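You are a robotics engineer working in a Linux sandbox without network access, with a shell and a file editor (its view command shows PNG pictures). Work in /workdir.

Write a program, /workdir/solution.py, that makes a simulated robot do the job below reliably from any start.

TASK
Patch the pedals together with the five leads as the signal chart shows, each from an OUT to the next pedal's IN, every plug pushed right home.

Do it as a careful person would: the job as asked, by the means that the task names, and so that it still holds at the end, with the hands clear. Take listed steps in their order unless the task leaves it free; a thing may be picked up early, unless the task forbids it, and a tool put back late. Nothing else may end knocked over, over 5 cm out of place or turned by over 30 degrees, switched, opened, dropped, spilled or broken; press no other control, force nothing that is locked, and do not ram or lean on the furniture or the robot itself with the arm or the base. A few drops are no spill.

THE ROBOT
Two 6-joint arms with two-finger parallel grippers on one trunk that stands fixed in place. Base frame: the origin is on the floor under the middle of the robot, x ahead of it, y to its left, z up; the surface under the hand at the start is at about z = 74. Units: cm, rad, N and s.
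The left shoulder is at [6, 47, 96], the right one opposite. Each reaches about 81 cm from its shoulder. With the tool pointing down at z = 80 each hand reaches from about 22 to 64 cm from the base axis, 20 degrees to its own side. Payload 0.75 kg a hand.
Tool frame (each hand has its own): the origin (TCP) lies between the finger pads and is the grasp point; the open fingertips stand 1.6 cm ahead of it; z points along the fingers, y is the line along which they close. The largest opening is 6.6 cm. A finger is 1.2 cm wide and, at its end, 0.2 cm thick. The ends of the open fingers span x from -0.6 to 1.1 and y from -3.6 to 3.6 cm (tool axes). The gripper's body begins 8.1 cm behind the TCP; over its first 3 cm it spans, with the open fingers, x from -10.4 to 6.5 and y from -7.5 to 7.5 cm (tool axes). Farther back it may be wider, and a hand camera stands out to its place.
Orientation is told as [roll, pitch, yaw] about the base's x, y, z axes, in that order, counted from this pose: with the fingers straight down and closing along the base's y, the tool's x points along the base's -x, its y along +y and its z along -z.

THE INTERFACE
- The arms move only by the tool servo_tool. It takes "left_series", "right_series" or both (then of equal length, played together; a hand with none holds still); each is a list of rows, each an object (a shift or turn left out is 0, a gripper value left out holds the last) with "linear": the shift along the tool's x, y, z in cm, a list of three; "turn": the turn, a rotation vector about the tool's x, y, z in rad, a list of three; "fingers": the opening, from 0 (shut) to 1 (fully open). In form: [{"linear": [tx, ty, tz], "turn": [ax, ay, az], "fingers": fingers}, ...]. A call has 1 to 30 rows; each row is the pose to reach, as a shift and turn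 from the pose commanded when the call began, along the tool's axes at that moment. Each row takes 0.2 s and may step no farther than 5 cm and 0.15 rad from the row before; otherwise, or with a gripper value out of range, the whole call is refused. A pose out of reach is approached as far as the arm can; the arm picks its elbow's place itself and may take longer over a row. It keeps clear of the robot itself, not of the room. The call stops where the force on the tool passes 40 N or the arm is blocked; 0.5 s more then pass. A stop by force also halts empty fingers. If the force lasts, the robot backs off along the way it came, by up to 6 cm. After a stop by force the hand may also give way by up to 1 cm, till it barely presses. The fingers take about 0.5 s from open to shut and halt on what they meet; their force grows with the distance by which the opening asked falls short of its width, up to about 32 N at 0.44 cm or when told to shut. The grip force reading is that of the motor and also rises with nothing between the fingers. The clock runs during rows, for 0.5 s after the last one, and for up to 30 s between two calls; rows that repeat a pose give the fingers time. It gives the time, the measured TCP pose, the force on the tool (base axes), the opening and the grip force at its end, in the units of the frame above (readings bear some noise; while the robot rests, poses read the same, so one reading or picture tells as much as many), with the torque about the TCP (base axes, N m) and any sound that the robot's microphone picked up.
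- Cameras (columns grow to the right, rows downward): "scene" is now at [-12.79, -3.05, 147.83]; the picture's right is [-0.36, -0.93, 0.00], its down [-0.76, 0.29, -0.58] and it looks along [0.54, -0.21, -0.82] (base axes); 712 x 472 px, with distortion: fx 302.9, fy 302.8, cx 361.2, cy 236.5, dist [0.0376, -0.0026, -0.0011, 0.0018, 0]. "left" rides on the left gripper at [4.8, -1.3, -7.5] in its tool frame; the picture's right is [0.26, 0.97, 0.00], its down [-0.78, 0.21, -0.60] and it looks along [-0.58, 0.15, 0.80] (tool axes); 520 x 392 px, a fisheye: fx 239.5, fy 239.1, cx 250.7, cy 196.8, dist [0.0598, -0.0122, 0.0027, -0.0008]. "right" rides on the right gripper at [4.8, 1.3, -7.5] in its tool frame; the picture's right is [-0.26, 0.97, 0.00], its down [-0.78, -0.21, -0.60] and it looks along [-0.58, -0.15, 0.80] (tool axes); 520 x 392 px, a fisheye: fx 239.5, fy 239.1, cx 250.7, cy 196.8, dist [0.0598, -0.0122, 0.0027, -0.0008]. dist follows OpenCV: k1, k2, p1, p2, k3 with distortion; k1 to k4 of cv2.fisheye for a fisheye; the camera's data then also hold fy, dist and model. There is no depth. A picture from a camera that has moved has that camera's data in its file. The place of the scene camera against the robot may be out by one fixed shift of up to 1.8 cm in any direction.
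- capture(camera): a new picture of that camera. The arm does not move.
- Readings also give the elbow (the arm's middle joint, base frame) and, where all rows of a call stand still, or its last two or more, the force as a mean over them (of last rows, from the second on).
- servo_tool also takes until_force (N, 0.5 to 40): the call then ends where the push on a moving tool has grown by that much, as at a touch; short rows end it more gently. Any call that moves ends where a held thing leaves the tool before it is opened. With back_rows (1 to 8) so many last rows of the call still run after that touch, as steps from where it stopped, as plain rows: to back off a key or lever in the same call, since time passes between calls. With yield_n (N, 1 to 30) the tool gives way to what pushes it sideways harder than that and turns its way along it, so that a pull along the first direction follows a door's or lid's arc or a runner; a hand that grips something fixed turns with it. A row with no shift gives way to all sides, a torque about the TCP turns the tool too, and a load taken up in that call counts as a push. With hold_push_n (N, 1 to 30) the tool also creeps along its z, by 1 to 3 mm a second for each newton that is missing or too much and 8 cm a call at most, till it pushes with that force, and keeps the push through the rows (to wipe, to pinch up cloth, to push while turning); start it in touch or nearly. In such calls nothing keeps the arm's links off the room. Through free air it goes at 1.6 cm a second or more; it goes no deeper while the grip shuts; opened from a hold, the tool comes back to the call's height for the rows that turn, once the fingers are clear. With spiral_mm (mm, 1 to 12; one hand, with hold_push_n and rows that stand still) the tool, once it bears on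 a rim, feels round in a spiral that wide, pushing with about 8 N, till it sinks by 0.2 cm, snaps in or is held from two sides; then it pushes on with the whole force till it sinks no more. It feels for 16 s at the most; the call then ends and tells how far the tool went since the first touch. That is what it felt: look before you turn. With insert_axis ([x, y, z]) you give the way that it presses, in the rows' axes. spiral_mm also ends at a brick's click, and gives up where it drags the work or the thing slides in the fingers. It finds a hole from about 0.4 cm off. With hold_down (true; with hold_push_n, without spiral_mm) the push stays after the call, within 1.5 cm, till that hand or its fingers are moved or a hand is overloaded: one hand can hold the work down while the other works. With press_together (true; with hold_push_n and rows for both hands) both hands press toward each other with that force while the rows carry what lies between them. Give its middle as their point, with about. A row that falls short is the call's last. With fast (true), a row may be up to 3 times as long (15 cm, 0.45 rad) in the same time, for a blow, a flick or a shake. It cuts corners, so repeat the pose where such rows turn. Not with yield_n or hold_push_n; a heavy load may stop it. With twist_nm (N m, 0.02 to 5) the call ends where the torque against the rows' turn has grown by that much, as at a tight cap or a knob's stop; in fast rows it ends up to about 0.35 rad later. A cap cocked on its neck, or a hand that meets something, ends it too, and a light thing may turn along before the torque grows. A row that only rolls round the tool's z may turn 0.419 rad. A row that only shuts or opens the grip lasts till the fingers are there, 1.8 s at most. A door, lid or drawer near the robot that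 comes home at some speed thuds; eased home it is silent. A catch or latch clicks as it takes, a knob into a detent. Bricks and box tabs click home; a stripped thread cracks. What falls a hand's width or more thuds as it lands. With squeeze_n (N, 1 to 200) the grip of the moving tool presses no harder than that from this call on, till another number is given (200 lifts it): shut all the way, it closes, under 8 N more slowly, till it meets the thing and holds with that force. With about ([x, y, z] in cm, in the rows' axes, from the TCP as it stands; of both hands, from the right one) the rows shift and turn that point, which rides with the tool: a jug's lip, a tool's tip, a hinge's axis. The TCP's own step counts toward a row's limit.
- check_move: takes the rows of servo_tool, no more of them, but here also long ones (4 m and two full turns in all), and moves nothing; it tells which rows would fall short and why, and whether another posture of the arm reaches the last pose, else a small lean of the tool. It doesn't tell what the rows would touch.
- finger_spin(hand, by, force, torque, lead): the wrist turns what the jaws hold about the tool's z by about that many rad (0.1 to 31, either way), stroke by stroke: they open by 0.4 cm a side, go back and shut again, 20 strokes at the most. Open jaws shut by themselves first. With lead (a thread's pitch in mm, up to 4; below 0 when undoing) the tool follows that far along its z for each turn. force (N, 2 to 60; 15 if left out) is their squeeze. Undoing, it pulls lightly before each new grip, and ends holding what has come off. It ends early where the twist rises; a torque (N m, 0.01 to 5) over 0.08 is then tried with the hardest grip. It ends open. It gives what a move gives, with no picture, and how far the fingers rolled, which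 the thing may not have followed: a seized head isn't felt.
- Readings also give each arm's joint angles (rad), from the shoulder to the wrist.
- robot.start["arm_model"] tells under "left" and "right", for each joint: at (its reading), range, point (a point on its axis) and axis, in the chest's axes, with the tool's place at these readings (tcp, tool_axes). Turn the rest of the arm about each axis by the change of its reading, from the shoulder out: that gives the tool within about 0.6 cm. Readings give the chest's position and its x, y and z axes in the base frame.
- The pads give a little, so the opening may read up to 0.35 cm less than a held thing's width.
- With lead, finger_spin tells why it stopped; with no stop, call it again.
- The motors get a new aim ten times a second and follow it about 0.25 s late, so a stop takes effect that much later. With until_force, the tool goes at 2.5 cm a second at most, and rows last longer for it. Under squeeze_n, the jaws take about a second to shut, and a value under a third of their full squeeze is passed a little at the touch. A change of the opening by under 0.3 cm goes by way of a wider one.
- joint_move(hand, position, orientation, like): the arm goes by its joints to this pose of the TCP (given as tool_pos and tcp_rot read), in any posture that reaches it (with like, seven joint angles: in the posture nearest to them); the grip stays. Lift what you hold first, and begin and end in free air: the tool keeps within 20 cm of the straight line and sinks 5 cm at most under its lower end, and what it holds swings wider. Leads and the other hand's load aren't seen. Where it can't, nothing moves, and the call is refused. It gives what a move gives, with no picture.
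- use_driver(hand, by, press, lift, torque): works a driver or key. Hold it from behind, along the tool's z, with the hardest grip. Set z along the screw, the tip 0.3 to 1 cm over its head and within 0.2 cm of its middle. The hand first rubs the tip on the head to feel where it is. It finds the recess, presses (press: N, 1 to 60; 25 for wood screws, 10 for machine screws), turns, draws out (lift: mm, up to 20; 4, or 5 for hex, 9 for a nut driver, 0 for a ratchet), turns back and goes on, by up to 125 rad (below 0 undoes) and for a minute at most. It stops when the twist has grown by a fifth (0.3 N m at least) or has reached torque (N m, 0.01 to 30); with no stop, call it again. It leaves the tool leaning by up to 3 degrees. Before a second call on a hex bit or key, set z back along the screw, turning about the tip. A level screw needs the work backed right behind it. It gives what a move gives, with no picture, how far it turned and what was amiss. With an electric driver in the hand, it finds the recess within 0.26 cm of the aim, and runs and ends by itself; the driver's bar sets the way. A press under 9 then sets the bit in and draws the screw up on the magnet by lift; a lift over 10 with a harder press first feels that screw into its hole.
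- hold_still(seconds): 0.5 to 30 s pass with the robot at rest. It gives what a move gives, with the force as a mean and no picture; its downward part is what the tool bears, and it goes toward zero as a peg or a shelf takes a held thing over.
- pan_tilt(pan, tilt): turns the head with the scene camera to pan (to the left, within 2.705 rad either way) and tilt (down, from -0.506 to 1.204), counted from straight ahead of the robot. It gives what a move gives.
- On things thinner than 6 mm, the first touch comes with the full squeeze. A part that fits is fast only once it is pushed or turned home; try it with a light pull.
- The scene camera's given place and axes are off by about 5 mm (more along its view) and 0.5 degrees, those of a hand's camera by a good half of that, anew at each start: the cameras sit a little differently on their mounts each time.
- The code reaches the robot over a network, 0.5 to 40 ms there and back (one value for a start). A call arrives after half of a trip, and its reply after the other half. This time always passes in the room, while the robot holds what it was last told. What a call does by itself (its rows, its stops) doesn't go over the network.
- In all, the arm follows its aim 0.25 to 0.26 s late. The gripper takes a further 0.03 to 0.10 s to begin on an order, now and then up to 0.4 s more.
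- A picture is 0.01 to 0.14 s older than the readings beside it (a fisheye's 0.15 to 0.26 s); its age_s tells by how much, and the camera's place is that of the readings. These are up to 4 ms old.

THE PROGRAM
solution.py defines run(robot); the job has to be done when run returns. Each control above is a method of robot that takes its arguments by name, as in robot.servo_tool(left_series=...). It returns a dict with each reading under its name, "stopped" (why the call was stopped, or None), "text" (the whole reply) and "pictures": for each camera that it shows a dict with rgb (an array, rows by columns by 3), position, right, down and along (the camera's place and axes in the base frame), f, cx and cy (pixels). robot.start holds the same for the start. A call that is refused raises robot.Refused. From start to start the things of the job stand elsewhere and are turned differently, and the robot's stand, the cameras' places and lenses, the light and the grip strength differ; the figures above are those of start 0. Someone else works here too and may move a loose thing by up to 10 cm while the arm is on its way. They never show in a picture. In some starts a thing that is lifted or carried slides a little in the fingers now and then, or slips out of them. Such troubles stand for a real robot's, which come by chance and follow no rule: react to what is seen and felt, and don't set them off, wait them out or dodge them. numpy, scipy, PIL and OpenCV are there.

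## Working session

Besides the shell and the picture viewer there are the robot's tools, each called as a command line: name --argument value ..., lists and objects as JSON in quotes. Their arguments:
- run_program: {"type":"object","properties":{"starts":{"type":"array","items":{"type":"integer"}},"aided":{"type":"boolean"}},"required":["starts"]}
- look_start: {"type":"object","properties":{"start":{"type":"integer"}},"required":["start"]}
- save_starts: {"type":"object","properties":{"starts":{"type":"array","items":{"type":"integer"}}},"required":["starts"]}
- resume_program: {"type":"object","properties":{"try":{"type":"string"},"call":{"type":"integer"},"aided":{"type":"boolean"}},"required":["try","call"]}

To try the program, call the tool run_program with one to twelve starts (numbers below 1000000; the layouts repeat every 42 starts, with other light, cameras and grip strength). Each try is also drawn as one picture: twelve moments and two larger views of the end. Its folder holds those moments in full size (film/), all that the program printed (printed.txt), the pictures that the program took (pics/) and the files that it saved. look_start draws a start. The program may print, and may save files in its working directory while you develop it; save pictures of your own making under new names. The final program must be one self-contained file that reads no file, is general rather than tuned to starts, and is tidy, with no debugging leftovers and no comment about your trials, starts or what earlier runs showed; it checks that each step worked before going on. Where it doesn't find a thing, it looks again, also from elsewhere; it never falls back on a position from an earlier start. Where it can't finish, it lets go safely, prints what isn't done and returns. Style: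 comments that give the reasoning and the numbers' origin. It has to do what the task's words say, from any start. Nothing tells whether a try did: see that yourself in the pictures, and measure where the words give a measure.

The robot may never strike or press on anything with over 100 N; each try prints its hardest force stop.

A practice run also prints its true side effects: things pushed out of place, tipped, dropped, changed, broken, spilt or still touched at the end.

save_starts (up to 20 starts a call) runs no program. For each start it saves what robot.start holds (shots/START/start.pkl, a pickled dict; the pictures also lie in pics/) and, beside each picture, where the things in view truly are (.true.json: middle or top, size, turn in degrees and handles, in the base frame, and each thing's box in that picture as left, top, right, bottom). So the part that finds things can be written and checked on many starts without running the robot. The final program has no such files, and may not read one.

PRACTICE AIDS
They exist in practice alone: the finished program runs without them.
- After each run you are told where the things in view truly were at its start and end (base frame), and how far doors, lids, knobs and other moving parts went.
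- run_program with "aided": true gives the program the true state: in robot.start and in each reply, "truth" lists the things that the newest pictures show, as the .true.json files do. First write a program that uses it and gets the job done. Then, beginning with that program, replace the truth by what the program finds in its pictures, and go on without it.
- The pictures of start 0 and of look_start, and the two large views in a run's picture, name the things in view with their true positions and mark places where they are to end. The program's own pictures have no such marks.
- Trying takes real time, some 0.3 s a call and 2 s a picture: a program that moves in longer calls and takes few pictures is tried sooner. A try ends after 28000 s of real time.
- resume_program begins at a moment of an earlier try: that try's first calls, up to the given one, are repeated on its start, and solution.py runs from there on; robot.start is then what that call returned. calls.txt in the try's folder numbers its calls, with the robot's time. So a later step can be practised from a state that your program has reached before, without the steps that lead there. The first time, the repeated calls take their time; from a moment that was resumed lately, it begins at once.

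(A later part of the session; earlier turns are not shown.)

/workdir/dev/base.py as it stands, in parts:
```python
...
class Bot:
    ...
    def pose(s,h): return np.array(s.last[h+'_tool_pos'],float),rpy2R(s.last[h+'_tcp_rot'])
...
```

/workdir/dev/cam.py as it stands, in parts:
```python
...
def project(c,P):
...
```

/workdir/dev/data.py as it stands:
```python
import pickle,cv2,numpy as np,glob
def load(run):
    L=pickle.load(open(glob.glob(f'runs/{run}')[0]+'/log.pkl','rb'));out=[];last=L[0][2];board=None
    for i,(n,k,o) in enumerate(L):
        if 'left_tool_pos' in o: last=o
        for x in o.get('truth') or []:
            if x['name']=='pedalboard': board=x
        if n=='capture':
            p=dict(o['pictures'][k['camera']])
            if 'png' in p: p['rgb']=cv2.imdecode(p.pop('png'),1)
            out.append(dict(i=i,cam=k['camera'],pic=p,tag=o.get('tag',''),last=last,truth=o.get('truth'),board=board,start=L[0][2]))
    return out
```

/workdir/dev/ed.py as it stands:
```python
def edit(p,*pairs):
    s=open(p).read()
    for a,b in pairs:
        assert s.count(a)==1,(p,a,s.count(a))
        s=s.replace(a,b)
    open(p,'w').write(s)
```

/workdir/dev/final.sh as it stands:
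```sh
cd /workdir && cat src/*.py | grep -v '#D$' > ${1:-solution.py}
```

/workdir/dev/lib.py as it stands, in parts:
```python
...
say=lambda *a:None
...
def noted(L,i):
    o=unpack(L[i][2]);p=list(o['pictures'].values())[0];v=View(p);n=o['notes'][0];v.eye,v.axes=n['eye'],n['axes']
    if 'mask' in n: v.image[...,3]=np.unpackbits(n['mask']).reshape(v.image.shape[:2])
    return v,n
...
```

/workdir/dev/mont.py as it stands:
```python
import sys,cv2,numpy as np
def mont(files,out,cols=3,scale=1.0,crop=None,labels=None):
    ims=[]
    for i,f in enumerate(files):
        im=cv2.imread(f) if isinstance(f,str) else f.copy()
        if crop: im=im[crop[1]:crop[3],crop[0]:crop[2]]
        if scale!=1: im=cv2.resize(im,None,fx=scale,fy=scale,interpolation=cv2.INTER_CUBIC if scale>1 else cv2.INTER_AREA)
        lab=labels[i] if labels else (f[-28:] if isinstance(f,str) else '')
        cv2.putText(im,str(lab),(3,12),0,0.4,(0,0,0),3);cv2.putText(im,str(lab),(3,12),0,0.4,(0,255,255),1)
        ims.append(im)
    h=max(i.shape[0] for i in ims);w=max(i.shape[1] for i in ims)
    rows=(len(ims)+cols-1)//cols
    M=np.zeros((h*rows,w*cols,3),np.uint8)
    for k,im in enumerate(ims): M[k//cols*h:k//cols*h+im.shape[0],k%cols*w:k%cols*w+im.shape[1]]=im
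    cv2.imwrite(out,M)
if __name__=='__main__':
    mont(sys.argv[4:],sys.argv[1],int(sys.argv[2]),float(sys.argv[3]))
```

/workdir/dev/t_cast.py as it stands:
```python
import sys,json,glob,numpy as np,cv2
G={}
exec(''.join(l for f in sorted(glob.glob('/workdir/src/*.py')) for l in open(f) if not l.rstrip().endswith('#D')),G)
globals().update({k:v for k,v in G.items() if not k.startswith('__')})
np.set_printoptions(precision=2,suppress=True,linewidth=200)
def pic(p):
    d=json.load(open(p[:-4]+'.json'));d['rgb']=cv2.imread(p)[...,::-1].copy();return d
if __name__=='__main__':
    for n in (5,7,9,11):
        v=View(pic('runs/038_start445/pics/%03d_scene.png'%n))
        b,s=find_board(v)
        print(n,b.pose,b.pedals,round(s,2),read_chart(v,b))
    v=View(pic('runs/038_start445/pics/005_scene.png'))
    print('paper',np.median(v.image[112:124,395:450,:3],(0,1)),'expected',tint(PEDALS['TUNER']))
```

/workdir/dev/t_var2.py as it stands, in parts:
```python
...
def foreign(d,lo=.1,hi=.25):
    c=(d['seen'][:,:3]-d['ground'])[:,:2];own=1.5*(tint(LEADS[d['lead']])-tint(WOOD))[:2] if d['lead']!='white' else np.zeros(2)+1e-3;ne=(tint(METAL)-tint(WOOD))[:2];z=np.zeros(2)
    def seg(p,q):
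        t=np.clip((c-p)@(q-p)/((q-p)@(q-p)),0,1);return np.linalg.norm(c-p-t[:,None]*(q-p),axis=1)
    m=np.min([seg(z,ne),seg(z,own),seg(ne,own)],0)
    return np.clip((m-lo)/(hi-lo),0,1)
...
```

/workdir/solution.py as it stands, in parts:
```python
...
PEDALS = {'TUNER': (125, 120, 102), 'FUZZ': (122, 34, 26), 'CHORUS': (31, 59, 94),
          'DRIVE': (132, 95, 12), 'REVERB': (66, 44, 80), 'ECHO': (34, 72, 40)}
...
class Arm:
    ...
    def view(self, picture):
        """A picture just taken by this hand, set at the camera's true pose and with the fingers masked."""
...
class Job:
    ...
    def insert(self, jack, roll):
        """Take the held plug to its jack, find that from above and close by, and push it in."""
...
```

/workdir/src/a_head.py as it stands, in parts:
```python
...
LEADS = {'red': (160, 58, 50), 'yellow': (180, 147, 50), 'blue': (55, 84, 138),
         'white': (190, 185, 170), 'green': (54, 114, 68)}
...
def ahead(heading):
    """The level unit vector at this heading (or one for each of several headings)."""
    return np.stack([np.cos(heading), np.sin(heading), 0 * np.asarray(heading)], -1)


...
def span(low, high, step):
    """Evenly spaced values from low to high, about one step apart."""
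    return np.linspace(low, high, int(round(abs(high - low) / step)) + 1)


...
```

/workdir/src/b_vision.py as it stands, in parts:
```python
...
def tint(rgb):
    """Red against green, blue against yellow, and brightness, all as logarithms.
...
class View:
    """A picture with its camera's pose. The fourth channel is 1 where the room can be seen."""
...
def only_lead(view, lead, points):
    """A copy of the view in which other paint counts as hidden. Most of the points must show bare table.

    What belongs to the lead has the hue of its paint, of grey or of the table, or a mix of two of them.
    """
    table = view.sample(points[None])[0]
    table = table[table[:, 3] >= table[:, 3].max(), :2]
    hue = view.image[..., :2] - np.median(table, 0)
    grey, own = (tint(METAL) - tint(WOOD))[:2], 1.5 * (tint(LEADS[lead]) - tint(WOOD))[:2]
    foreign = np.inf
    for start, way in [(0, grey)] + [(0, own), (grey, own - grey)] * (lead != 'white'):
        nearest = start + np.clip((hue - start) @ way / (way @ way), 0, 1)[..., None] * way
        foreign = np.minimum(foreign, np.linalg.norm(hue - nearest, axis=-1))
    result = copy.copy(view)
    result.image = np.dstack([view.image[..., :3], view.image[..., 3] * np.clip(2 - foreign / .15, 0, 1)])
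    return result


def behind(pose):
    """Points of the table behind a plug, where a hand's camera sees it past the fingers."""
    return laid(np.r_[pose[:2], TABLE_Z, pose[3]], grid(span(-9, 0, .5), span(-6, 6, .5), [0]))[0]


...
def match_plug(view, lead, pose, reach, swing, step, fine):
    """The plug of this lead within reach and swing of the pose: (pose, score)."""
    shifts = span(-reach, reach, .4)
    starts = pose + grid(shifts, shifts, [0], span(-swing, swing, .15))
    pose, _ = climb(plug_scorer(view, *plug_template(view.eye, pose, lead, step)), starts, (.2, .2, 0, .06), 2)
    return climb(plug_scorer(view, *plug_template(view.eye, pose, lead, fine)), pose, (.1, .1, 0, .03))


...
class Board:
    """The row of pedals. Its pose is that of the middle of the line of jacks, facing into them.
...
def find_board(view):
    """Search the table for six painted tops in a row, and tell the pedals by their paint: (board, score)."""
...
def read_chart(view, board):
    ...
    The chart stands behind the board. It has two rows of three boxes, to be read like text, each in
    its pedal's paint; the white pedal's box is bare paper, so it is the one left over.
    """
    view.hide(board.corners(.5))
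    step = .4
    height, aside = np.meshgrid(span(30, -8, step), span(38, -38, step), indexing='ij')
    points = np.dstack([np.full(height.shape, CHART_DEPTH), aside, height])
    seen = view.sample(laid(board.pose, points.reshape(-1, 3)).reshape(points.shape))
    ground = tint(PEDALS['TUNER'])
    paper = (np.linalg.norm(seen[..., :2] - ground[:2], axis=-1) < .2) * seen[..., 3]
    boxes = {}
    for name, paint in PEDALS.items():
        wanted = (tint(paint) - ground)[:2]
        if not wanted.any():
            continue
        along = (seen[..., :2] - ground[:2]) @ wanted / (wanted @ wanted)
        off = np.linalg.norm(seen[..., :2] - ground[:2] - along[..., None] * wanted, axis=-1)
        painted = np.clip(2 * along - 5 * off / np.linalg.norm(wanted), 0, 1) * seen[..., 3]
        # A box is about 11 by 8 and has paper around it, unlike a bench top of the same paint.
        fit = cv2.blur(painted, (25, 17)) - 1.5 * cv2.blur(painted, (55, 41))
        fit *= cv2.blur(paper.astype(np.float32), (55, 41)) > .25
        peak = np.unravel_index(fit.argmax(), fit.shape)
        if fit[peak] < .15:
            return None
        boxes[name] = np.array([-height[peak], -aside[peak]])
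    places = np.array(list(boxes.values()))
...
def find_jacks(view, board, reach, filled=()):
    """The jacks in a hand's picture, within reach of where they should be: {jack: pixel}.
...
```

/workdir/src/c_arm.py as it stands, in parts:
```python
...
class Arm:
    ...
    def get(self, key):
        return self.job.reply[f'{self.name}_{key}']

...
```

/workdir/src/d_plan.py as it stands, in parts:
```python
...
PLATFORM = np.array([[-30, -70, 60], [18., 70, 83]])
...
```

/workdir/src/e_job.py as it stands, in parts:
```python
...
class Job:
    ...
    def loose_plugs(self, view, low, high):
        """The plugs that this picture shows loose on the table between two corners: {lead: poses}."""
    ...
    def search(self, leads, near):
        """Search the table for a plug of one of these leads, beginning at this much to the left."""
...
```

View /workdir/tmp/charts.png

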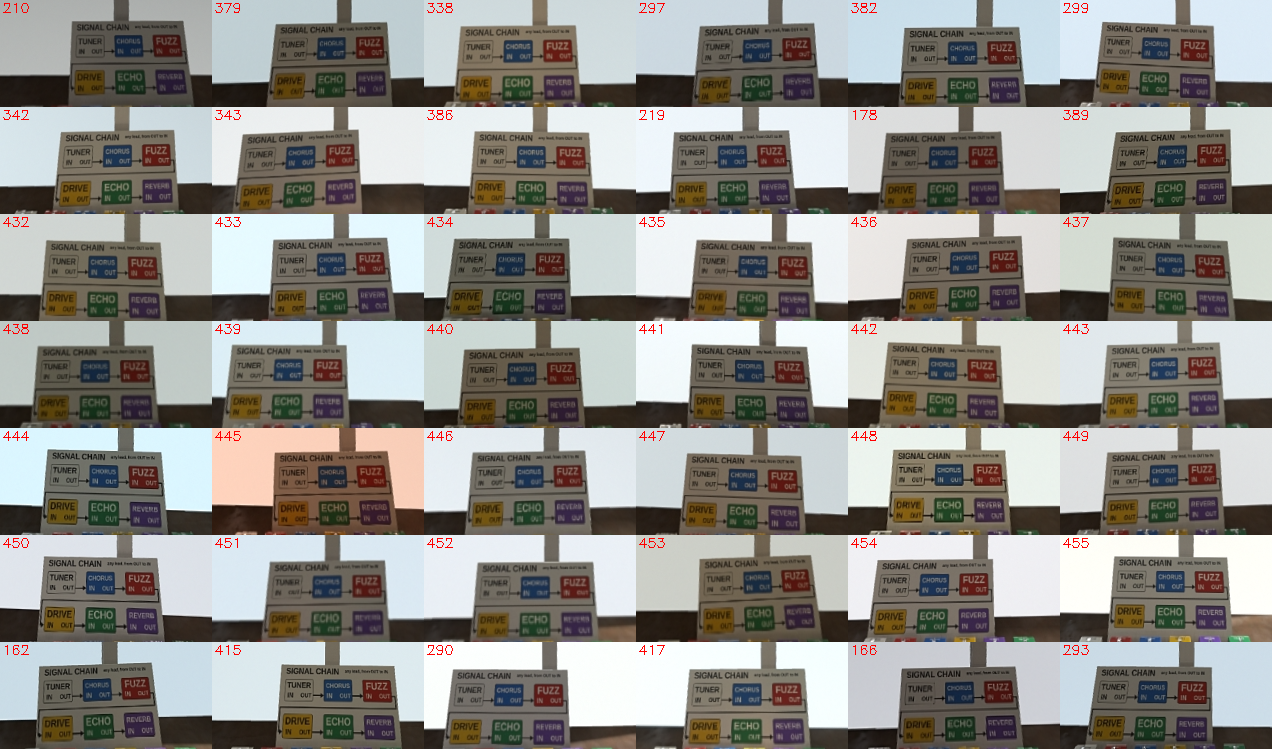

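```bash
cd /workdir && cp -r src dev/src_v8b && python3 - <<'E'
import sys;sys.path.insert(0,'dev')
from ed import edit
edit('src/b_vision.py',
("""    ground = tint(PEDALS['TUNER'])
    paper = (np.linalg.norm(seen[..., :2] - ground[:2], axis=-1) < .2) * seen[..., 3]
    boxes = {}
    for name, paint in PEDALS.items():
        wanted = (tint(paint) - ground)[:2]
        if not wanted.any():
            continue
        along = (seen[..., :2] - ground[:2]) @ wanted / (wanted @ wanted)
        off = np.linalg.norm(seen[..., :2] - ground[:2] - along[..., None] * wanted, axis=-1)
""",
"""    # Most of what shows right behind the board is paper. Hues are taken against it, so the colour cast drops out.
    hue = seen[..., :2] - np.median(seen[(np.abs(aside) < 15) & (np.abs(height - 10) < 10), :2], 0)
    paper = (np.linalg.norm(hue, axis=-1) < .2) * seen[..., 3]
    boxes = {}
    for name, paint in PEDALS.items():
        wanted = (tint(paint) - tint(PEDALS['TUNER']))[:2]
        if not wanted.any():
            continue
        along = hue @ wanted / (wanted @ wanted)
        off = np.linalg.norm(hue - along[..., None] * wanted, axis=-1)
"""))
E
cat > dev/t_cast4.py <<'E'
exec(open('dev/t_cast.py').read().split("if __name__")[0])
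import pickle,collections
cv2.setNumThreads(1)
O={};exec(open('/workdir/solution.py').read(),O)
S=pickle.load(open('tmp/charts.pkl','rb'))
print('old failures',[s['start'] for s in S if not s['chain']])
good={s['start']%42:s['chain'] for s in S if s['chain']}
print(collections.Counter(tuple(c) for c in good.values()))
def cast(p,g,gain=1,gamma=1,sat=1):
    x=p['rgb']/255.;m=x.mean(-1,keepdims=True);x=np.clip(m+sat*(x-m),0,1)
    return {**p,'rgb':np.uint8(np.clip(x**gamma*np.exp(g)*gain,0,1)*255)}
rng=np.random.default_rng(int(sys.argv[1]))
for sd in (0,.1,.2,.3):
    n=collections.Counter()
    for s in S[int(sys.argv[1])::2]:
        g=rng.normal(size=3);g-=g.mean();g*=sd*1.4/np.linalg.norm(g)
        p=cast(s['pic'],g,*(np.exp(rng.uniform(-1,1,3)*(.3,.15,.2)) if sd else ()))
        b,sc=find_board(View(p))
        ok=b.pedals==s['pedals'] and np.abs(b.pose-s['pose']).max()<1.5 and sc>.5
        n['board ok']+=ok
        for name,f in (('old',O['read_chart']),('new',read_chart)):
            c=f(View(p),b);n[name+(' none' if not c else ' ok' if c==good[s['start']%42] else ' WRONG')]+=1
        if not ok or c!=good[s['start']%42]: print('  ',s['start'],g,ok,sc,c)
    print(sd,dict(n),flush=True)
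E
(OMP_NUM_THREADS=1 python3 dev/t_cast4.py 0 > tmp/o0 & OMP_NUM_THREADS=1 python3 dev/t_cast4.py 1 > tmp/o1; wait); cat tmp/o0 tmp/o1
```

```text
old failures [445, 84, 42]
Counter({('TUNER', 'CHORUS', 'FUZZ', 'DRIVE', 'ECHO', 'REVERB'): 42})
   84 [-0.  0. -0.] True 0.7756039500236511 None
0 {'board ok': 68, 'old ok': 66, 'new ok': 67, 'old none': 2, 'new none': 1}
   84 [ 0.11 -0.05 -0.06] True 0.763409435749054 None
0.1 {'board ok': 68, 'old ok': 34, 'new ok': 67, 'old none': 34, 'new none': 1}
   84 [ 0.17 -0.22  0.04] True 0.7833888530731201 None
0.2 {'board ok': 68, 'old none': 68, 'new ok': 67, 'new none': 1}
   84 [ 0.   -0.3   0.29] True 0.7521754503250122 None
0.3 {'board ok': 68, 'old none': 68, 'new ok': 67, 'new none': 1}
old failures [445, 84, 42]
Counter({('TUNER', 'CHORUS', 'FUZZ', 'DRIVE', 'ECHO', 'REVERB'): 42})
   42 [ 0. -0.  0.] True 0.7370129227638245 None
0 {'board ok': 68, 'old ok': 67, 'new ok': 67, 'old none': 1, 'new none': 1}
   42 [ 0.08  0.02 -0.11] True 0.7739534378051758 None
0.1 {'board ok': 68, 'old ok': 37, 'new ok': 67, 'old none': 31, 'new none': 1}
   42 [-0.21  0.02  0.19] True 0.7437732219696045 None
0.2 {'board ok': 68, 'old none': 68, 'new ok': 67, 'new none': 1}
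   42 [-0.12  0.34 -0.22] True 0.6992961764335632 None
0.3 {'board ok': 68, 'old none': 68, 'new ok': 67, 'new none': 1}
```

```bash
cd /workdir && ls -d runs/*_start42 runs/*_start84; cat > dev/t_cast5.py <<'E'
exec(open('dev/t_cast.py').read().split("if __name__")[0])
import pickle
S=pickle.load(open('tmp/charts.pkl','rb'))
cv2.imwrite('tmp/a.png',np.hstack([s['pic']['rgb'] for s in S if s['start'] in (42,84)])[...,::-1])
E
python3 dev/t_cast5.py
```

```text
runs/009_start42
runs/009_start84
runs/010_start84
```

View /workdir/tmp/a.png

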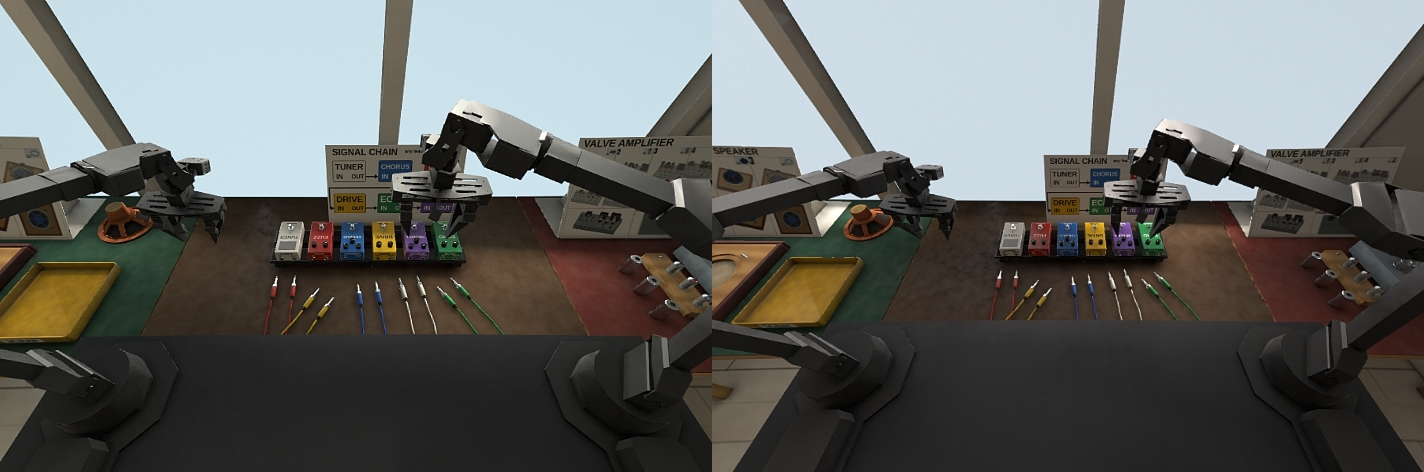

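```bash
cd /workdir && cat > dev/t_cast6.py <<'E'
exec(open('/workdir/dev/lib.py').read())
import collections
cv2.setNumThreads(1)
half=int(sys.argv[1]);rng=np.random.default_rng(half)
def cast(p,g,gain=1,gamma=1,sat=1):
    x=p['rgb']/255.;m=x.mean(-1,keepdims=True);x=np.clip(m+sat*(x-m),0,1)
    return {**p,'rgb':np.uint8(np.clip(x**gamma*np.exp(g)*gain,0,1)*255)}
def rnd(sd):
    g=rng.normal(size=3);g-=g.mean();return g*sd*1.4/np.linalg.norm(g)
def recast(v,g):
    w=copy.copy(v);w.image=v.image.copy();w.image[...,:3]=tint(cast(v.lens,g)['rgb']);return w
def job(pose,pedals=list(PEDALS)):
    J=Job.__new__(Job);J.board=Board(pose,pedals);J.plugs={};J.misses=[];J.setbacks=0;J.seated={};return J
S=[s for s in pickle.load(open('tmp/charts.pkl','rb')) if s['start']>=432]
n=collections.Counter()
for s in S[half::2]:
    v=View(s['pic']);pose=s['pose'].copy();e=pose[2]-78.6;pose[2]-=e;v.eye[2]-=e;x,y=pose[:2]
    def f(v): return job(pose).loose_plugs(v,(PLATFORM[1,0]-1,y-56),(x+14,y+56))
    a=f(recast(v,0));n['plugs']+=sum(map(len,a.values()))
    if s['start']==445: print('445',{k:np.array(p)[:,[0,1,3]].round(1).tolist() for k,p in a.items()});continue
    for g in (rnd(.2),np.array([.24,-.02,-.22]),-np.array([.24,-.02,-.22])):
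        b=f(recast(v,g))
        miss=[(l,p[:2].round()) for l in a for p in a[l] if not any(np.linalg.norm(p[:2]-q[:2])<1 for q in b.get(l,[]))]
        new=[(l,p[:2].round()) for l in b for p in b[l] if not any(np.linalg.norm(p[:2]-q[:2])<1 for q in a.get(l,[]))]
        n['views']+=1;n['miss']+=len(miss);n['new']+=len(new)
        if miss or new: print(s['start'],g,'miss',miss,'new',new,flush=True)
print(dict(n))
# hand cameras
n=collections.Counter();D=[];SC=[]
for run in sorted(glob.glob('runs/035_*'))[half::2]:
    L=pickle.load(open(run+'/log.pkl','rb'))
    says=collections.defaultdict(list)
    for l in open(run+'/say.txt'):
        w=l.split()
        if w and w[0].isdigit(): says[int(w[0])].append(l)
    s0=next(s for s in pickle.load(open('tmp/charts.pkl','rb')) if s['start']==int(run.split('start')[1]))
    k=0
    for i,(nm,kw,o) in enumerate(L):
        if nm!='capture' or 'notes' not in o: continue
        tag=o['notes'][0]['tag']
        if tag.startswith('look_past'):
            k+=1
            if k%3: continue
            v,nt=noted(L,i);B=Board(nt['board'],s0['pedals']);a=find_jacks(v,B,1.5);b=find_jacks(recast(v,rnd(.2)),B,1.5)
            n['rings']+=len(a);n['lost']+=len(set(a)-set(b));n['gained']+=len(set(b)-set(a));D+=[np.linalg.norm(a[j]-b[j]) for j in a if j in b]
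        elif any(' hover ' in l for l in says[i]):
            import re
            l=next(l for l in says[i] if ' hover ' in l);pose=np.array(re.search(r'\[(.*?)\]',l).group(1).split(),float)
            v,nt=noted(L,i)
            m=lambda v,lead:match_plug(only_lead(v,lead,behind(pose)),lead,pose,.8,.15,.3,.12)
            r={lead:m(v,lead) for lead in LEADS};lead=max(r,key=lambda l:r[l][1]);g=rnd(.2);q=m(recast(v,g),lead)
            SC.append((r[lead][1],q[1],np.linalg.norm(q[0][:2]-r[lead][0][:2])))
            if q[1]<.6: print(run,i,lead,g,r[lead][1],q[1])
print(dict(n),'ring shift px',np.percentile(D,[50,90,99,100]));print('hover',np.percentile(SC,[0,5,50,95,100],axis=0))
E
time (OMP_NUM_THREADS=1 python3 dev/t_cast6.py 0 > tmp/o0 2>&1 & OMP_NUM_THREADS=1 python3 dev/t_cast6.py 1 > tmp/o1 2>&1; wait); cat tmp/o0 tmp/o1
```

```text
445 {'blue': [[40.9, -8.5, 0.5], [38.6, -4.0, 0.5]], 'green': [[33.3, -30.3, 0.2], [34.4, -35.4, 0.2]], 'white': [[42.3, -16.0, -0.2], [39.6, -21.2, -0.2]], 'red': [[33.3, 12.7, 0.1], [33.5, 7.3, 0.1]], 'yellow': [[42.5, 9.4, 0.0], [42.6, 4.2, 0.0]]}
{'plugs': 120, 'views': 33, 'miss': 0, 'new': 0}
runs/035_start397 119 white [ 0.21 -0.19 -0.02] 0.8006384968757629 0.5828404426574707
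runs/035_start397 163 white [ 0.22 -0.16 -0.07] 0.8065176606178284 0.5682718753814697
{'rings': 68, 'lost': 0, 'gained': 0} ring shift px [0.   0.13 0.38 0.64]
hover [[0.61 0.57 0.  ]
 [0.73 0.67 0.  ]
 [0.82 0.82 0.  ]
 [0.88 0.87 0.04]
 [0.91 0.9  0.05]]
438 [-0.17 -0.05  0.22] miss [('red', array([59., 41.]))] new []
{'plugs': 120, 'views': 36, 'miss': 1, 'new': 0}
runs/035_start382 85 white [ 0.21 -0.18 -0.02] 0.7875276803970337 0.500237762928009
runs/035_start389 84 white [ 0.21 -0.04 -0.18] 0.8115401864051819 0.5193926692008972
runs/035_start417 293 white [-0.2  0.2  0. ] 0.7702341079711914 0.523934543132782
runs/035_start417 436 green [-0.22  0.17  0.04] 0.6690319180488586 0.5846281051635742
{'rings': 65, 'lost': 0, 'gained': 0} ring shift px [0.   0.13 0.54 0.68]
hover [[0.67 0.5  0.  ]
 [0.71 0.58 0.  ]
 [0.81 0.79 0.  ]
 [0.88 0.88 0.04]
 [0.9  0.9  0.31]]
real	2m3.932s
user	3m54.043s
sys	0m2.502s
```

```bash
cd /workdir && cat > dev/t_cast7.py <<'E'
exec(open('/workdir/dev/t_cast6.py').read().split("S=[s for")[0])
import re
ims=[]
for run,i,g in (('035_start397',119,[.21,-.19,-.02]),('035_start382',85,[.21,-.18,-.02]),('035_start389',84,[.21,-.04,-.18]),('035_start417',293,[-.2,.2,0])):
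    L=pickle.load(open(f'runs/{run}/log.pkl','rb'))
    l=next(l for l in open(f'runs/{run}/say.txt') if l.startswith(f'{i} ') and ' hover ' in l);pose=np.array(re.search(r'\[(.*?)\]',l).group(1).split(),float)
    v,nt=noted(L,i);rgb=cast(v.lens,np.array(g))['rgb'];w=recast(v,np.array(g));w.lens={**v.lens,'rgb':rgb};o=only_lead(w,'white',behind(pose))
    u=v.project(pose[:3]-1.5*ahead(pose[3])).astype(int);sl=np.s_[max(u[1]-50,0):max(u[1]-50,0)+100,u[0]-50:u[0]+50]
    print(run,'barrel rgb',rgb[u[1],u[0]],'shown',o.image[u[1],u[0],3])
    ims.append(np.vstack([rgb[sl],np.uint8(rgb*o.image[...,3:])[sl]]))
cv2.imwrite('tmp/a.png',cv2.resize(np.hstack(ims)[...,::-1],None,fx=3,fy=3,interpolation=0))
E
python3 dev/t_cast7.py 0
```

```text
035_start397 barrel rgb [255 210 248] shown 0.2925595
035_start382 barrel rgb [255 212 248] shown 0.021842122
035_start389 barrel rgb [255 245 212] shown 0.0
035_start417 barrel rgb [208 255 255] shown 0.42286873
```

View /workdir/tmp/a.png

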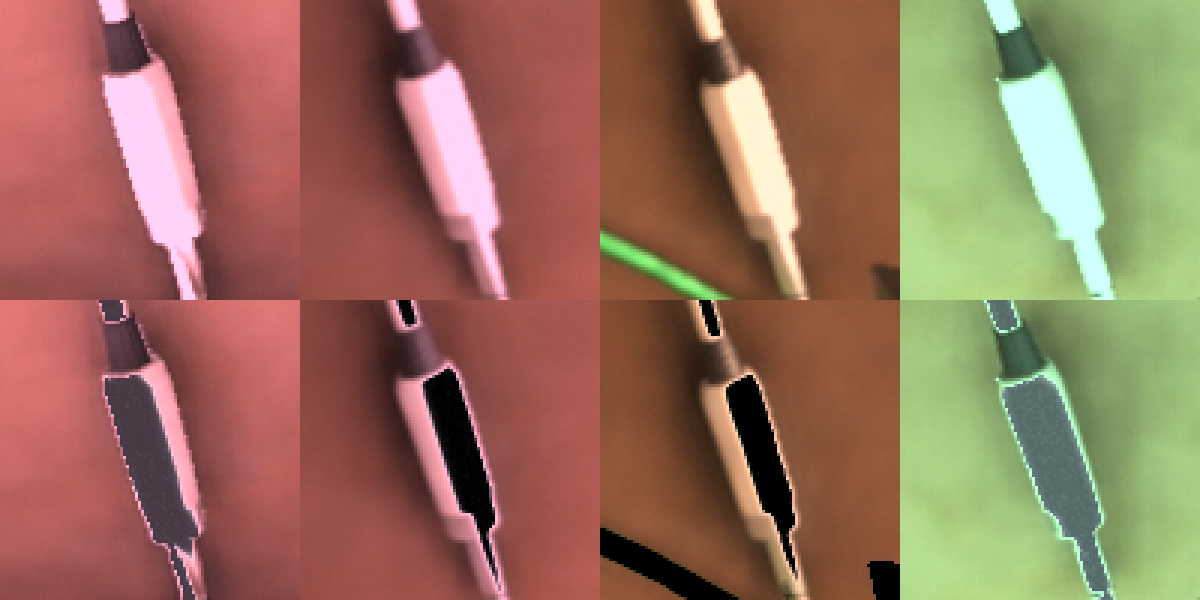

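```bash
cd /workdir && python3 - <<'E'
import sys;sys.path.insert(0,'dev')
from ed import edit
edit('src/b_vision.py',
("""        foreign = np.minimum(foreign, np.linalg.norm(hue - nearest, axis=-1))
""",
"""        foreign = np.minimum(foreign, np.linalg.norm(hue - nearest, axis=-1))
    foreign[view.lens['rgb'].min(-1) > 190] = 0  # only white and metal get this pale, and clipping spoils their hue
"""))
E
cat > dev/t_cast8.py <<'E'
exec(open('/workdir/dev/t_cast6.py').read().split("S=[s for")[0])
import re
O={};exec(open('/workdir/solution.py').read(),O)
def recast(v,g):
    w=copy.copy(v);w.image=v.image.copy();w.lens=cast(v.lens,g);w.image[...,:3]=tint(w.lens['rgb']);return w
R=collections.defaultdict(list)
for run in sorted(glob.glob('runs/035_*')+glob.glob('runs/031_*'))[half::2]:
    L=pickle.load(open(run+'/log.pkl','rb'));lead=None
    lines=list(open(run+'/say.txt'))
    for l in lines:
        if ' hover [' not in l and ' low [' not in l: continue
        i=int(l.split()[0]);pose=np.array(re.search(r'\[(.*?)\]',l).group(1).split(),float)
        v,nt=noted(L,i)
        m=lambda f,v,lead:match_plug(f(v,lead,behind(pose)),lead,pose,.4,0,.3,.12)
        if ' hover ' in l: lead=max(LEADS,key=lambda l:m(only_lead,v,l)[1])
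        w=recast(v,rnd(.2));r=[m(f,x,lead) for x in (v,w) for f in (O['only_lead'],only_lead)]
        R[lead=='white'].append([x[1] for x in r]+[r[1][1]-r[0][1],np.linalg.norm(r[0][0][:2]-r[1][0][:2]),np.linalg.norm(r[0][0][:2]-r[3][0][:2])])
for k in R: print('white' if k else 'other',len(R[k]),'old new oldcast newcast dscore dpos dposcast\n',np.percentile(R[k],[0,5,50,95,100],axis=0))
E
time (OMP_NUM_THREADS=1 python3 dev/t_cast8.py 0 > tmp/o0 2>&1 & OMP_NUM_THREADS=1 python3 dev/t_cast8.py 1 > tmp/o1 2>&1; wait); cat tmp/o0 tmp/o1
```

```text
Traceback (most recent call last):
  File "/workdir/dev/t_cast8.py", line 8, in <module>
    L=pickle.load(open(run+'/log.pkl','rb'));lead=None
                  ~~~~^^^^^^^^^^^^^^^^^^^^^
FileNotFoundError: [Errno 2] No such file or directory: 'runs/031_start356/log.pkl'
white 52 old new oldcast newcast dscore dpos dposcast
 [[0.44 0.44 0.31 0.44 0.   0.   0.  ]
 [0.7  0.7  0.52 0.68 0.   0.   0.  ]
 [0.79 0.79 0.77 0.78 0.   0.   0.  ]
 [0.86 0.86 0.86 0.86 0.   0.01 0.03]
 [0.88 0.88 0.88 0.88 0.01 0.04 0.23]]
other 190 old new oldcast newcast dscore dpos dposcast
 [[ 0.61  0.61  0.59  0.59 -0.    0.    0.  ]
 [ 0.7   0.7   0.65  0.68  0.    0.    0.  ]
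 [ 0.8   0.8   0.79  0.8   0.    0.    0.  ]
 [ 0.88  0.88  0.88  0.88  0.    0.    0.04]
 [ 0.9   0.9   0.9   0.9   0.01  0.03  0.06]]
real	1m27.289s
user	1m55.279s
sys	0m1.123s
```

```bash
cd /workdir && cp solution.py dev/solution_v8.py && sh dev/final.sh && diff dev/solution_v8.py solution.py; awk 'length>120' solution.py | wc -l; md5sum solution.py
```

```text
252a253
>     foreign[view.lens['rgb'].min(-1) > 190] = 0  # only white and metal get this pale, and clipping spoils their hue
495,496c496,498
<     ground = tint(PEDALS['TUNER'])
<     paper = (np.linalg.norm(seen[..., :2] - ground[:2], axis=-1) < .2) * seen[..., 3]
---
>     # Most of what shows right behind the board is paper. Hues are taken against it, so the colour cast drops out.
>     hue = seen[..., :2] - np.median(seen[(np.abs(aside) < 15) & (np.abs(height - 10) < 10), :2], 0)
>     paper = (np.linalg.norm(hue, axis=-1) < .2) * seen[..., 3]
499c501
<         wanted = (tint(paint) - ground)[:2]
---
>         wanted = (tint(paint) - tint(PEDALS['TUNER']))[:2]
502,503c504,505
<         along = (seen[..., :2] - ground[:2]) @ wanted / (wanted @ wanted)
<         off = np.linalg.norm(seen[..., :2] - ground[:2] - along[..., None] * wanted, axis=-1)
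---
>         along = hue @ wanted / (wanted @ wanted)
>         off = np.linalg.norm(hue - along[..., None] * wanted, axis=-1)
0
c1e1d8e5873538b1a8ca931a94ab7cc1  solution.py
```

run_program --starts '[445]'

```text
start 445: the program ran to its end; ended at 1416 s after 833 calls; force stops 5, the hardest at 40 N; side effects: none; picture: runs/039_start445/film.png
truly, at the start (base frame, cm): red patch lead middle [21.2, 9.9, 74.4]; red plug middle [32.9, 13.5, 74.6], turned -86.0 degrees; red plug middle [33.1, 8.1, 74.7], turned -85.0 degrees; yellow patch lead middle [30.4, 7.2, 74.3]; yellow plug middle [42.1, 10.1, 74.6], turned -89.0 degrees; yellow plug middle [42.2, 4.9, 74.6], turned -89.0 degrees; blue patch lead middle [28.4, -10.8, 74.5]; blue plug middle [37.9, -3.2, 74.6], turned -62.0 degrees; blue plug middle [40.1, -7.7, 74.7], turned -63.0 degrees; white patch lead middle [28.7, -14.4, 74.5]; white plug middle [41.4, -15.3, 74.6], turned -105.0 degrees; white plug middle [38.6, -20.4, 74.6], turned -104.0 degrees; green patch lead middle [21.2, -34.1, 74.3]; green plug middle [32.3, -29.4, 74.6], turned -79.0 degrees; green plug middle [33.3, -34.5, 74.6], turned -79.0 degrees; pedalboard middle [54.7, -1.9, 78.5], turned -88.0 degrees
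truly, at the end (base frame, cm): red patch lead middle [36.8, 7.0, 76.4]; red plug middle [47.7, 13.5, 78.6], turned -87.0 degrees; red plug middle [48.1, 0.7, 78.6], turned -88.0 degrees; yellow patch lead middle [43.5, 0.6, 78.8]; yellow plug middle [47.8, 9.8, 78.6], turned -87.0 degrees; yellow plug middle [48.3, -4.9, 78.6], turned -89.0 degrees; blue patch lead middle [37.7, -16.3, 76.7]; blue plug middle [48.4, -8.5, 78.6], turned -101.0 degrees; blue plug middle [48.9, -23.3, 78.6], turned -88.0 degrees; white patch lead middle [36.9, 11.1, 76.7]; white plug middle [47.5, 19.1, 78.6], turned -88.0 degrees; white plug middle [48.0, 4.3, 78.6], turned -88.0 degrees; green patch lead middle [37.5, -20.8, 77.1]; green plug middle [48.6, -14.1, 78.6], turned -88.0 degrees; green plug middle [49.0, -26.9, 78.6], turned -88.0 degrees; scrap tray middle [36.5, 75.3, 75.5], turned -90.0 degrees
Not done: what the fingers hold does not look like the red plug. Jacks without their plug: CHORUS OUT.
```

save_starts --starts '[1000,1001,1002,1003,1004,1005,1006,1007,1008,1009,1010,1011,1012,1013,1014,1015,1016,1017,1018,1019]'

```text
shots/1000: start.pkl, pics/000_scene.true.json, pics/000_right.true.json, pics/000_left.true.json
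shots/1001: start.pkl, pics/000_scene.true.json, pics/000_right.true.json, pics/000_left.true.json
shots/1002: start.pkl, pics/000_scene.true.json, pics/000_right.true.json, pics/000_left.true.json
shots/1003: start.pkl, pics/000_scene.true.json, pics/000_right.true.json, pics/000_left.true.json
shots/1004: start.pkl, pics/000_scene.true.json, pics/000_right.true.json, pics/000_left.true.json
shots/1005: start.pkl, pics/000_scene.true.json, pics/000_right.true.json, pics/000_left.true.json
shots/1006: start.pkl, pics/000_scene.true.json, pics/000_right.true.json, pics/000_left.true.json
shots/1007: start.pkl, pics/000_scene.true.json, pics/000_right.true.json, pics/000_left.true.json
shots/1008: start.pkl, pics/000_scene.true.json, pics/000_right.true.json, pics/000_left.true.json
shots/1009: start.pkl, pics/000_scene.true.json, pics/000_right.true.json, pics/000_left.true.json
shots/1010: start.pkl, pics/000_scene.true.json, pics/000_right.true.json, pics/000_left.true.json
shots/1011: start.pkl, pics/000_scene.true.json, pics/000_right.true.json, pics/000_left.true.json
shots/1012: start.pkl, pics/000_scene.true.json, pics/000_right.true.json, pics/000_left.true.json
shots/1013: start.pkl, pics/000_scene.true.json, pics/000_right.true.json, pics/000_left.true.json
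shots/1014: start.pkl, pics/000_scene.true.json, pics/000_right.true.json, pics/000_left.true.json
shots/1015: start.pkl, pics/000_scene.true.json, pics/000_right.true.json, pics/000_left.true.json
shots/1016: start.pkl, pics/000_scene.true.json, pics/000_right.true.json, pics/000_left.true.json
shots/1017: start.pkl, pics/000_scene.true.json, pics/000_right.true.json, pics/000_left.true.json
shots/1018: start.pkl, pics/000_scene.true.json, pics/000_right.true.json, pics/000_left.true.json
shots/1019: start.pkl, pics/000_scene.true.json, pics/000_right.true.json, pics/000_left.true.json
```

View /workdir/runs/039_start445/film.png

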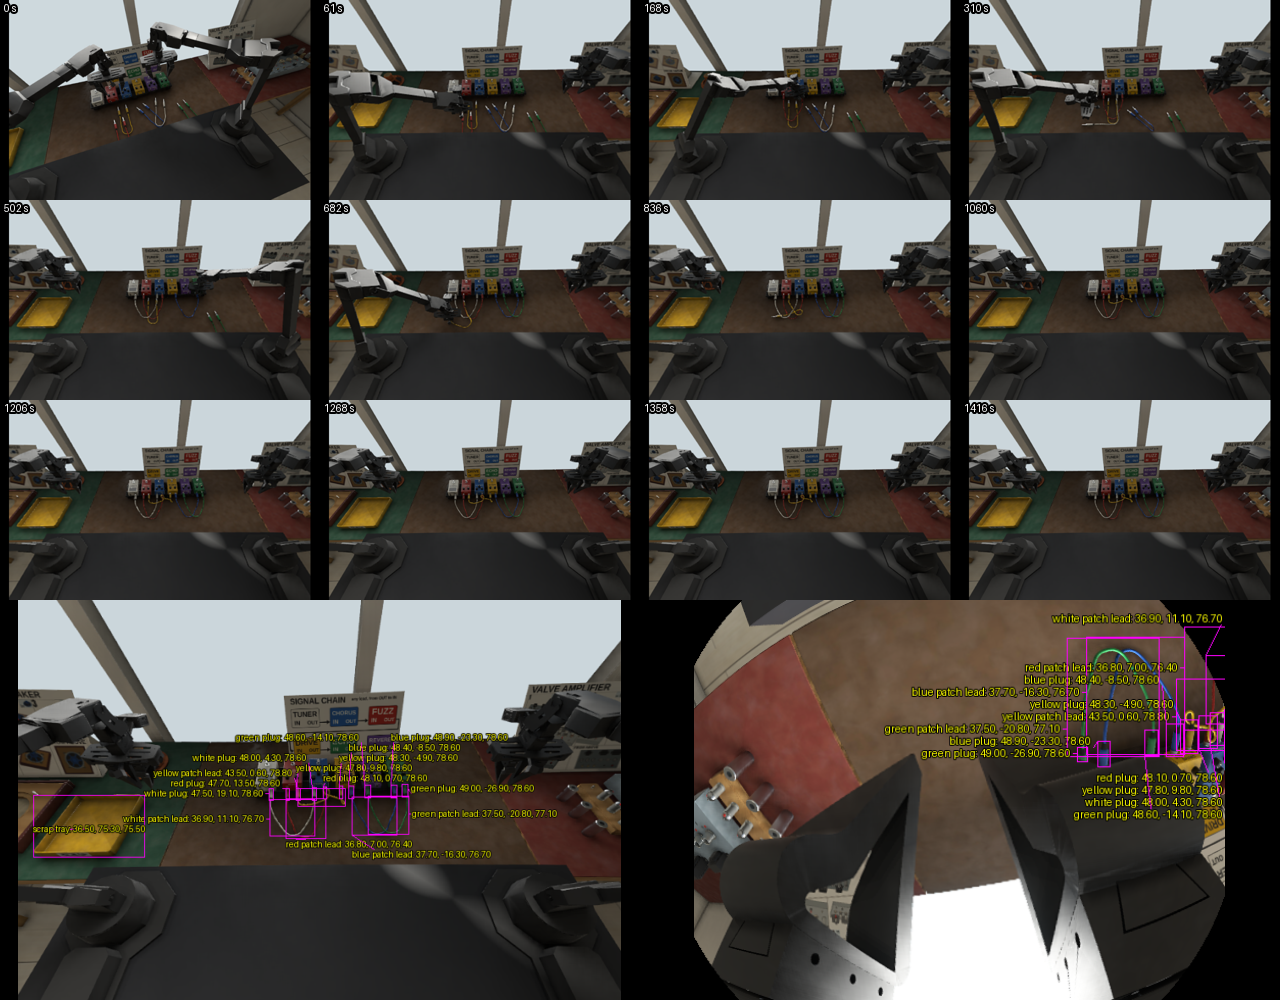

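```bash
cd /workdir && ls -la runs/039_start445; ls runs/039_start445/pics | grep png | tr '\n' ' '; cat dev/mont.py; uptime; ps aux --sort=-%cpu | head -5
```

```text
total 1292
drwxr-xr-x   4 agent agent    4096 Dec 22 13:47 .
drwxr-xr-x 224 agent agent   12288 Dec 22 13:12 ..
-rw-r--r--   1 agent agent   18622 Jan  1  1970 calls.txt
drwxr-xr-x   2 agent agent    4096 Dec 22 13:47 film
-rw-r--r--   1 agent agent 1151469 Jan  1  1970 film.png
drwxr-xr-x   2 agent agent   20480 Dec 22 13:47 pics
-rw-r--r--   1 agent agent     103 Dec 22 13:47 printed.txt
-rw-r--r--   1 agent agent   94797 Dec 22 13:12 solution.py
000_left.png 000_right.png 000_scene.png 005_scene.png 007_left.png 009_left.png 012_left.png 014_left.png 017_left.png 021_right.png 023_right.png 026_right.png 028_right.png 031_right.png 033_scene.png 034_scene.png 037_right.png 041_left.png 045_left.png 050_left.png 062_left.png 069_left.png 072_left.png 099_left.png 102_scene.png 104_left.png 109_left.png 118_left.png 121_left.png 123_left.png 147_left.png 149_scene.png 151_left.png 155_right.png 158_right.png 163_right.png 173_right.png 180_right.png 182_right.png 209_left.png 212_scene.png 214_left.png 217_left.png 222_left.png 230_left.png 234_left.png 236_left.png 259_left.png 262_scene.png 264_left.png 266_left.png 269_right.png 274_right.png 282_right.png 288_right.png 290_right.png 315_right.png 317_scene.png 319_right.png 323_right.png 331_right.png 335_right.png 337_right.png 360_right.png 362_scene.png 364_left.png 366_left.png 369_right.png 373_right.png 382_right.png 384_right.png 386_right.png 410_right.png 412_scene.png 414_right.png 418_right.png 427_right.png 430_right.png 432_right.png 457_right.png 460_scene.png 462_left.png 464_left.png 467_left.png 471_left.png 484_scene.png 486_left.png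 488_left.png 491_left.png 495_left.png 503_left.png 509_left.png 511_left.png 533_left.png 536_scene.png 538_right.png 541_left.png 544_right.png 547_scene.png 549_right.png 552_left.png 555_right.png 558_left.png 561_right.png 564_left.png 568_right.png 571_left.png 574_right.png 577_left.png 580_right.png 583_left.png 585_left.png 588_right.png 590_right.png 592_right.png 595_scene.png 597_right.png 600_left.png 603_right.png 607_right.png 612_right.png 619_scene.png 621_right.png 625_right.png 633_right.png 635_right.png 637_right.png 647_right.png 658_right.png 669_right.png 679_right.png 701_right.png 703_scene.png 705_left.png 707_left.png 709_left.png 711_left.png 713_left.png 715_scene.png 717_left.png 720_right.png 723_left.png 726_right.png 729_left.png 732_right.png 735_left.png 738_right.png 742_left.png 744_left.png 747_right.png 750_left.png 753_right.png 755_right.png 757_right.png 759_right.png 761_scene.png 763_left.png 766_right.png 769_left.png 772_right.png 775_left.png 778_right.png 781_left.png 784_right.png 787_left.png 789_left.png 793_right.png 796_left.png 799_right.png 801_right.png 803_right.png 805_right.png 807_scene.png 809_left.png 813_scene.png 815_right.png 819_scene.png 821_left.png 824_left.png 827_scene.png 830_left.png 834_left.png 836_left.png 847_scene.png 849_left.png 852_left.png 855_scene.png 858_left.png 862_scene.png 864_left.png 867_left.png 870_scene.png 872_left.png 876_left.png 880_scene.png 882_left.png 885_left.png import sys,cv2,numpy as np
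def mont(files,out,cols=3,scale=1.0,crop=None,labels=None):
    ims=[]
    for i,f in enumerate(files):
        im=cv2.imread(f) if isinstance(f,str) else f.copy()
        if crop: im=im[crop[1]:crop[3],crop[0]:crop[2]]
        if scale!=1: im=cv2.resize(im,None,fx=scale,fy=scale,interpolation=cv2.INTER_CUBIC if scale>1 else cv2.INTER_AREA)
        lab=labels[i] if labels else (f[-28:] if isinstance(f,str) else '')
        cv2.putText(im,str(lab),(3,12),0,0.4,(0,0,0),3);cv2.putText(im,str(lab),(3,12),0,0.4,(0,255,255),1)
        ims.append(im)
    h=max(i.shape[0] for i in ims);w=max(i.shape[1] for i in ims)
    rows=(len(ims)+cols-1)//cols
    M=np.zeros((h*rows,w*cols,3),np.uint8)
    for k,im in enumerate(ims): M[k//cols*h:k//cols*h+im.shape[0],k%cols*w:k%cols*w+im.shape[1]]=im
    cv2.imwrite(out,M)
if __name__=='__main__':
    mont(sys.argv[4:],sys.argv[1],int(sys.argv[2]),float(sys.argv[3]))
 13:53:19 up  1:53,  0 users,  load average: 0.13, 0.05, 0.07
USER       PID %CPU %MEM    VSZ   RSS TTY      STAT START   TIME COMMAND
root         1  0.8  0.3  67012 14732 ?        S<Ll 11:59   0:54 /process_api --firecracker-init --addr 0.0.0.0:2024 --max-ws-buffer-size 32768 --block-local-connections --log-vsock-port 5002 --control-vsock-port 5001 --listen-vsock-port 2024 --tcp-readiness-only --auth-required
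root       429  0.5  0.0      0     0 ?        I    11:59   0:37 [kdamond.0]
root        15  0.0  0.0      0     0 ?        I    11:59   0:01 [rcu_preempt]
```

```bash
cd /workdir && cat > dev/scenes3.py <<'E'
# rectified head pictures of a clean run: run [first last]
exec(open('dev/t_cast.py').read().split("if __name__")[0])
sys.path.insert(0,'dev');from mont import mont
import os
run=sys.argv[1];a,b=(int(sys.argv[2]),int(sys.argv[3])) if len(sys.argv)>2 else (30,10**6)
ims=[];lab=[]
for p in sorted(glob.glob(f'runs/{run}/pics/*_scene.png')):
    i=int(os.path.basename(p).split('_')[0])
    if not a<=i<=b: continue
    v=View(pic(p));x,y=np.meshgrid(span(58,18,.15),span(38,-38,.15),indexing='ij')
    im=cv2.remap(v.lens['rgb'][...,::-1].copy(),v.project(np.dstack([x,y,np.full(x.shape,75.5)])).astype(np.float32),None,cv2.INTER_CUBIC)
    ims.append(np.clip(im*(np.array([55,70,88])/np.median(im,(0,1))),0,255).astype(np.uint8));lab.append(str(i))
mont(ims[:18],'tmp/a.png',3,1,None,labels=lab[:18])
E
python3 dev/scenes3.py 039_start445 34 830; cd runs/039_start445/pics; python3 ../../../dev/mont.py ../../../tmp/b.png 4 .75 621_right.png 625_right.png 633_right.png 635_right.png 637_right.png 647_right.png 658_right.png 669_right.png 679_right.png 701_right.png 705_left.png 707_left.png 709_left.png 711_left.png 713_left.png 836_left.png
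```

```text
(no output)
```

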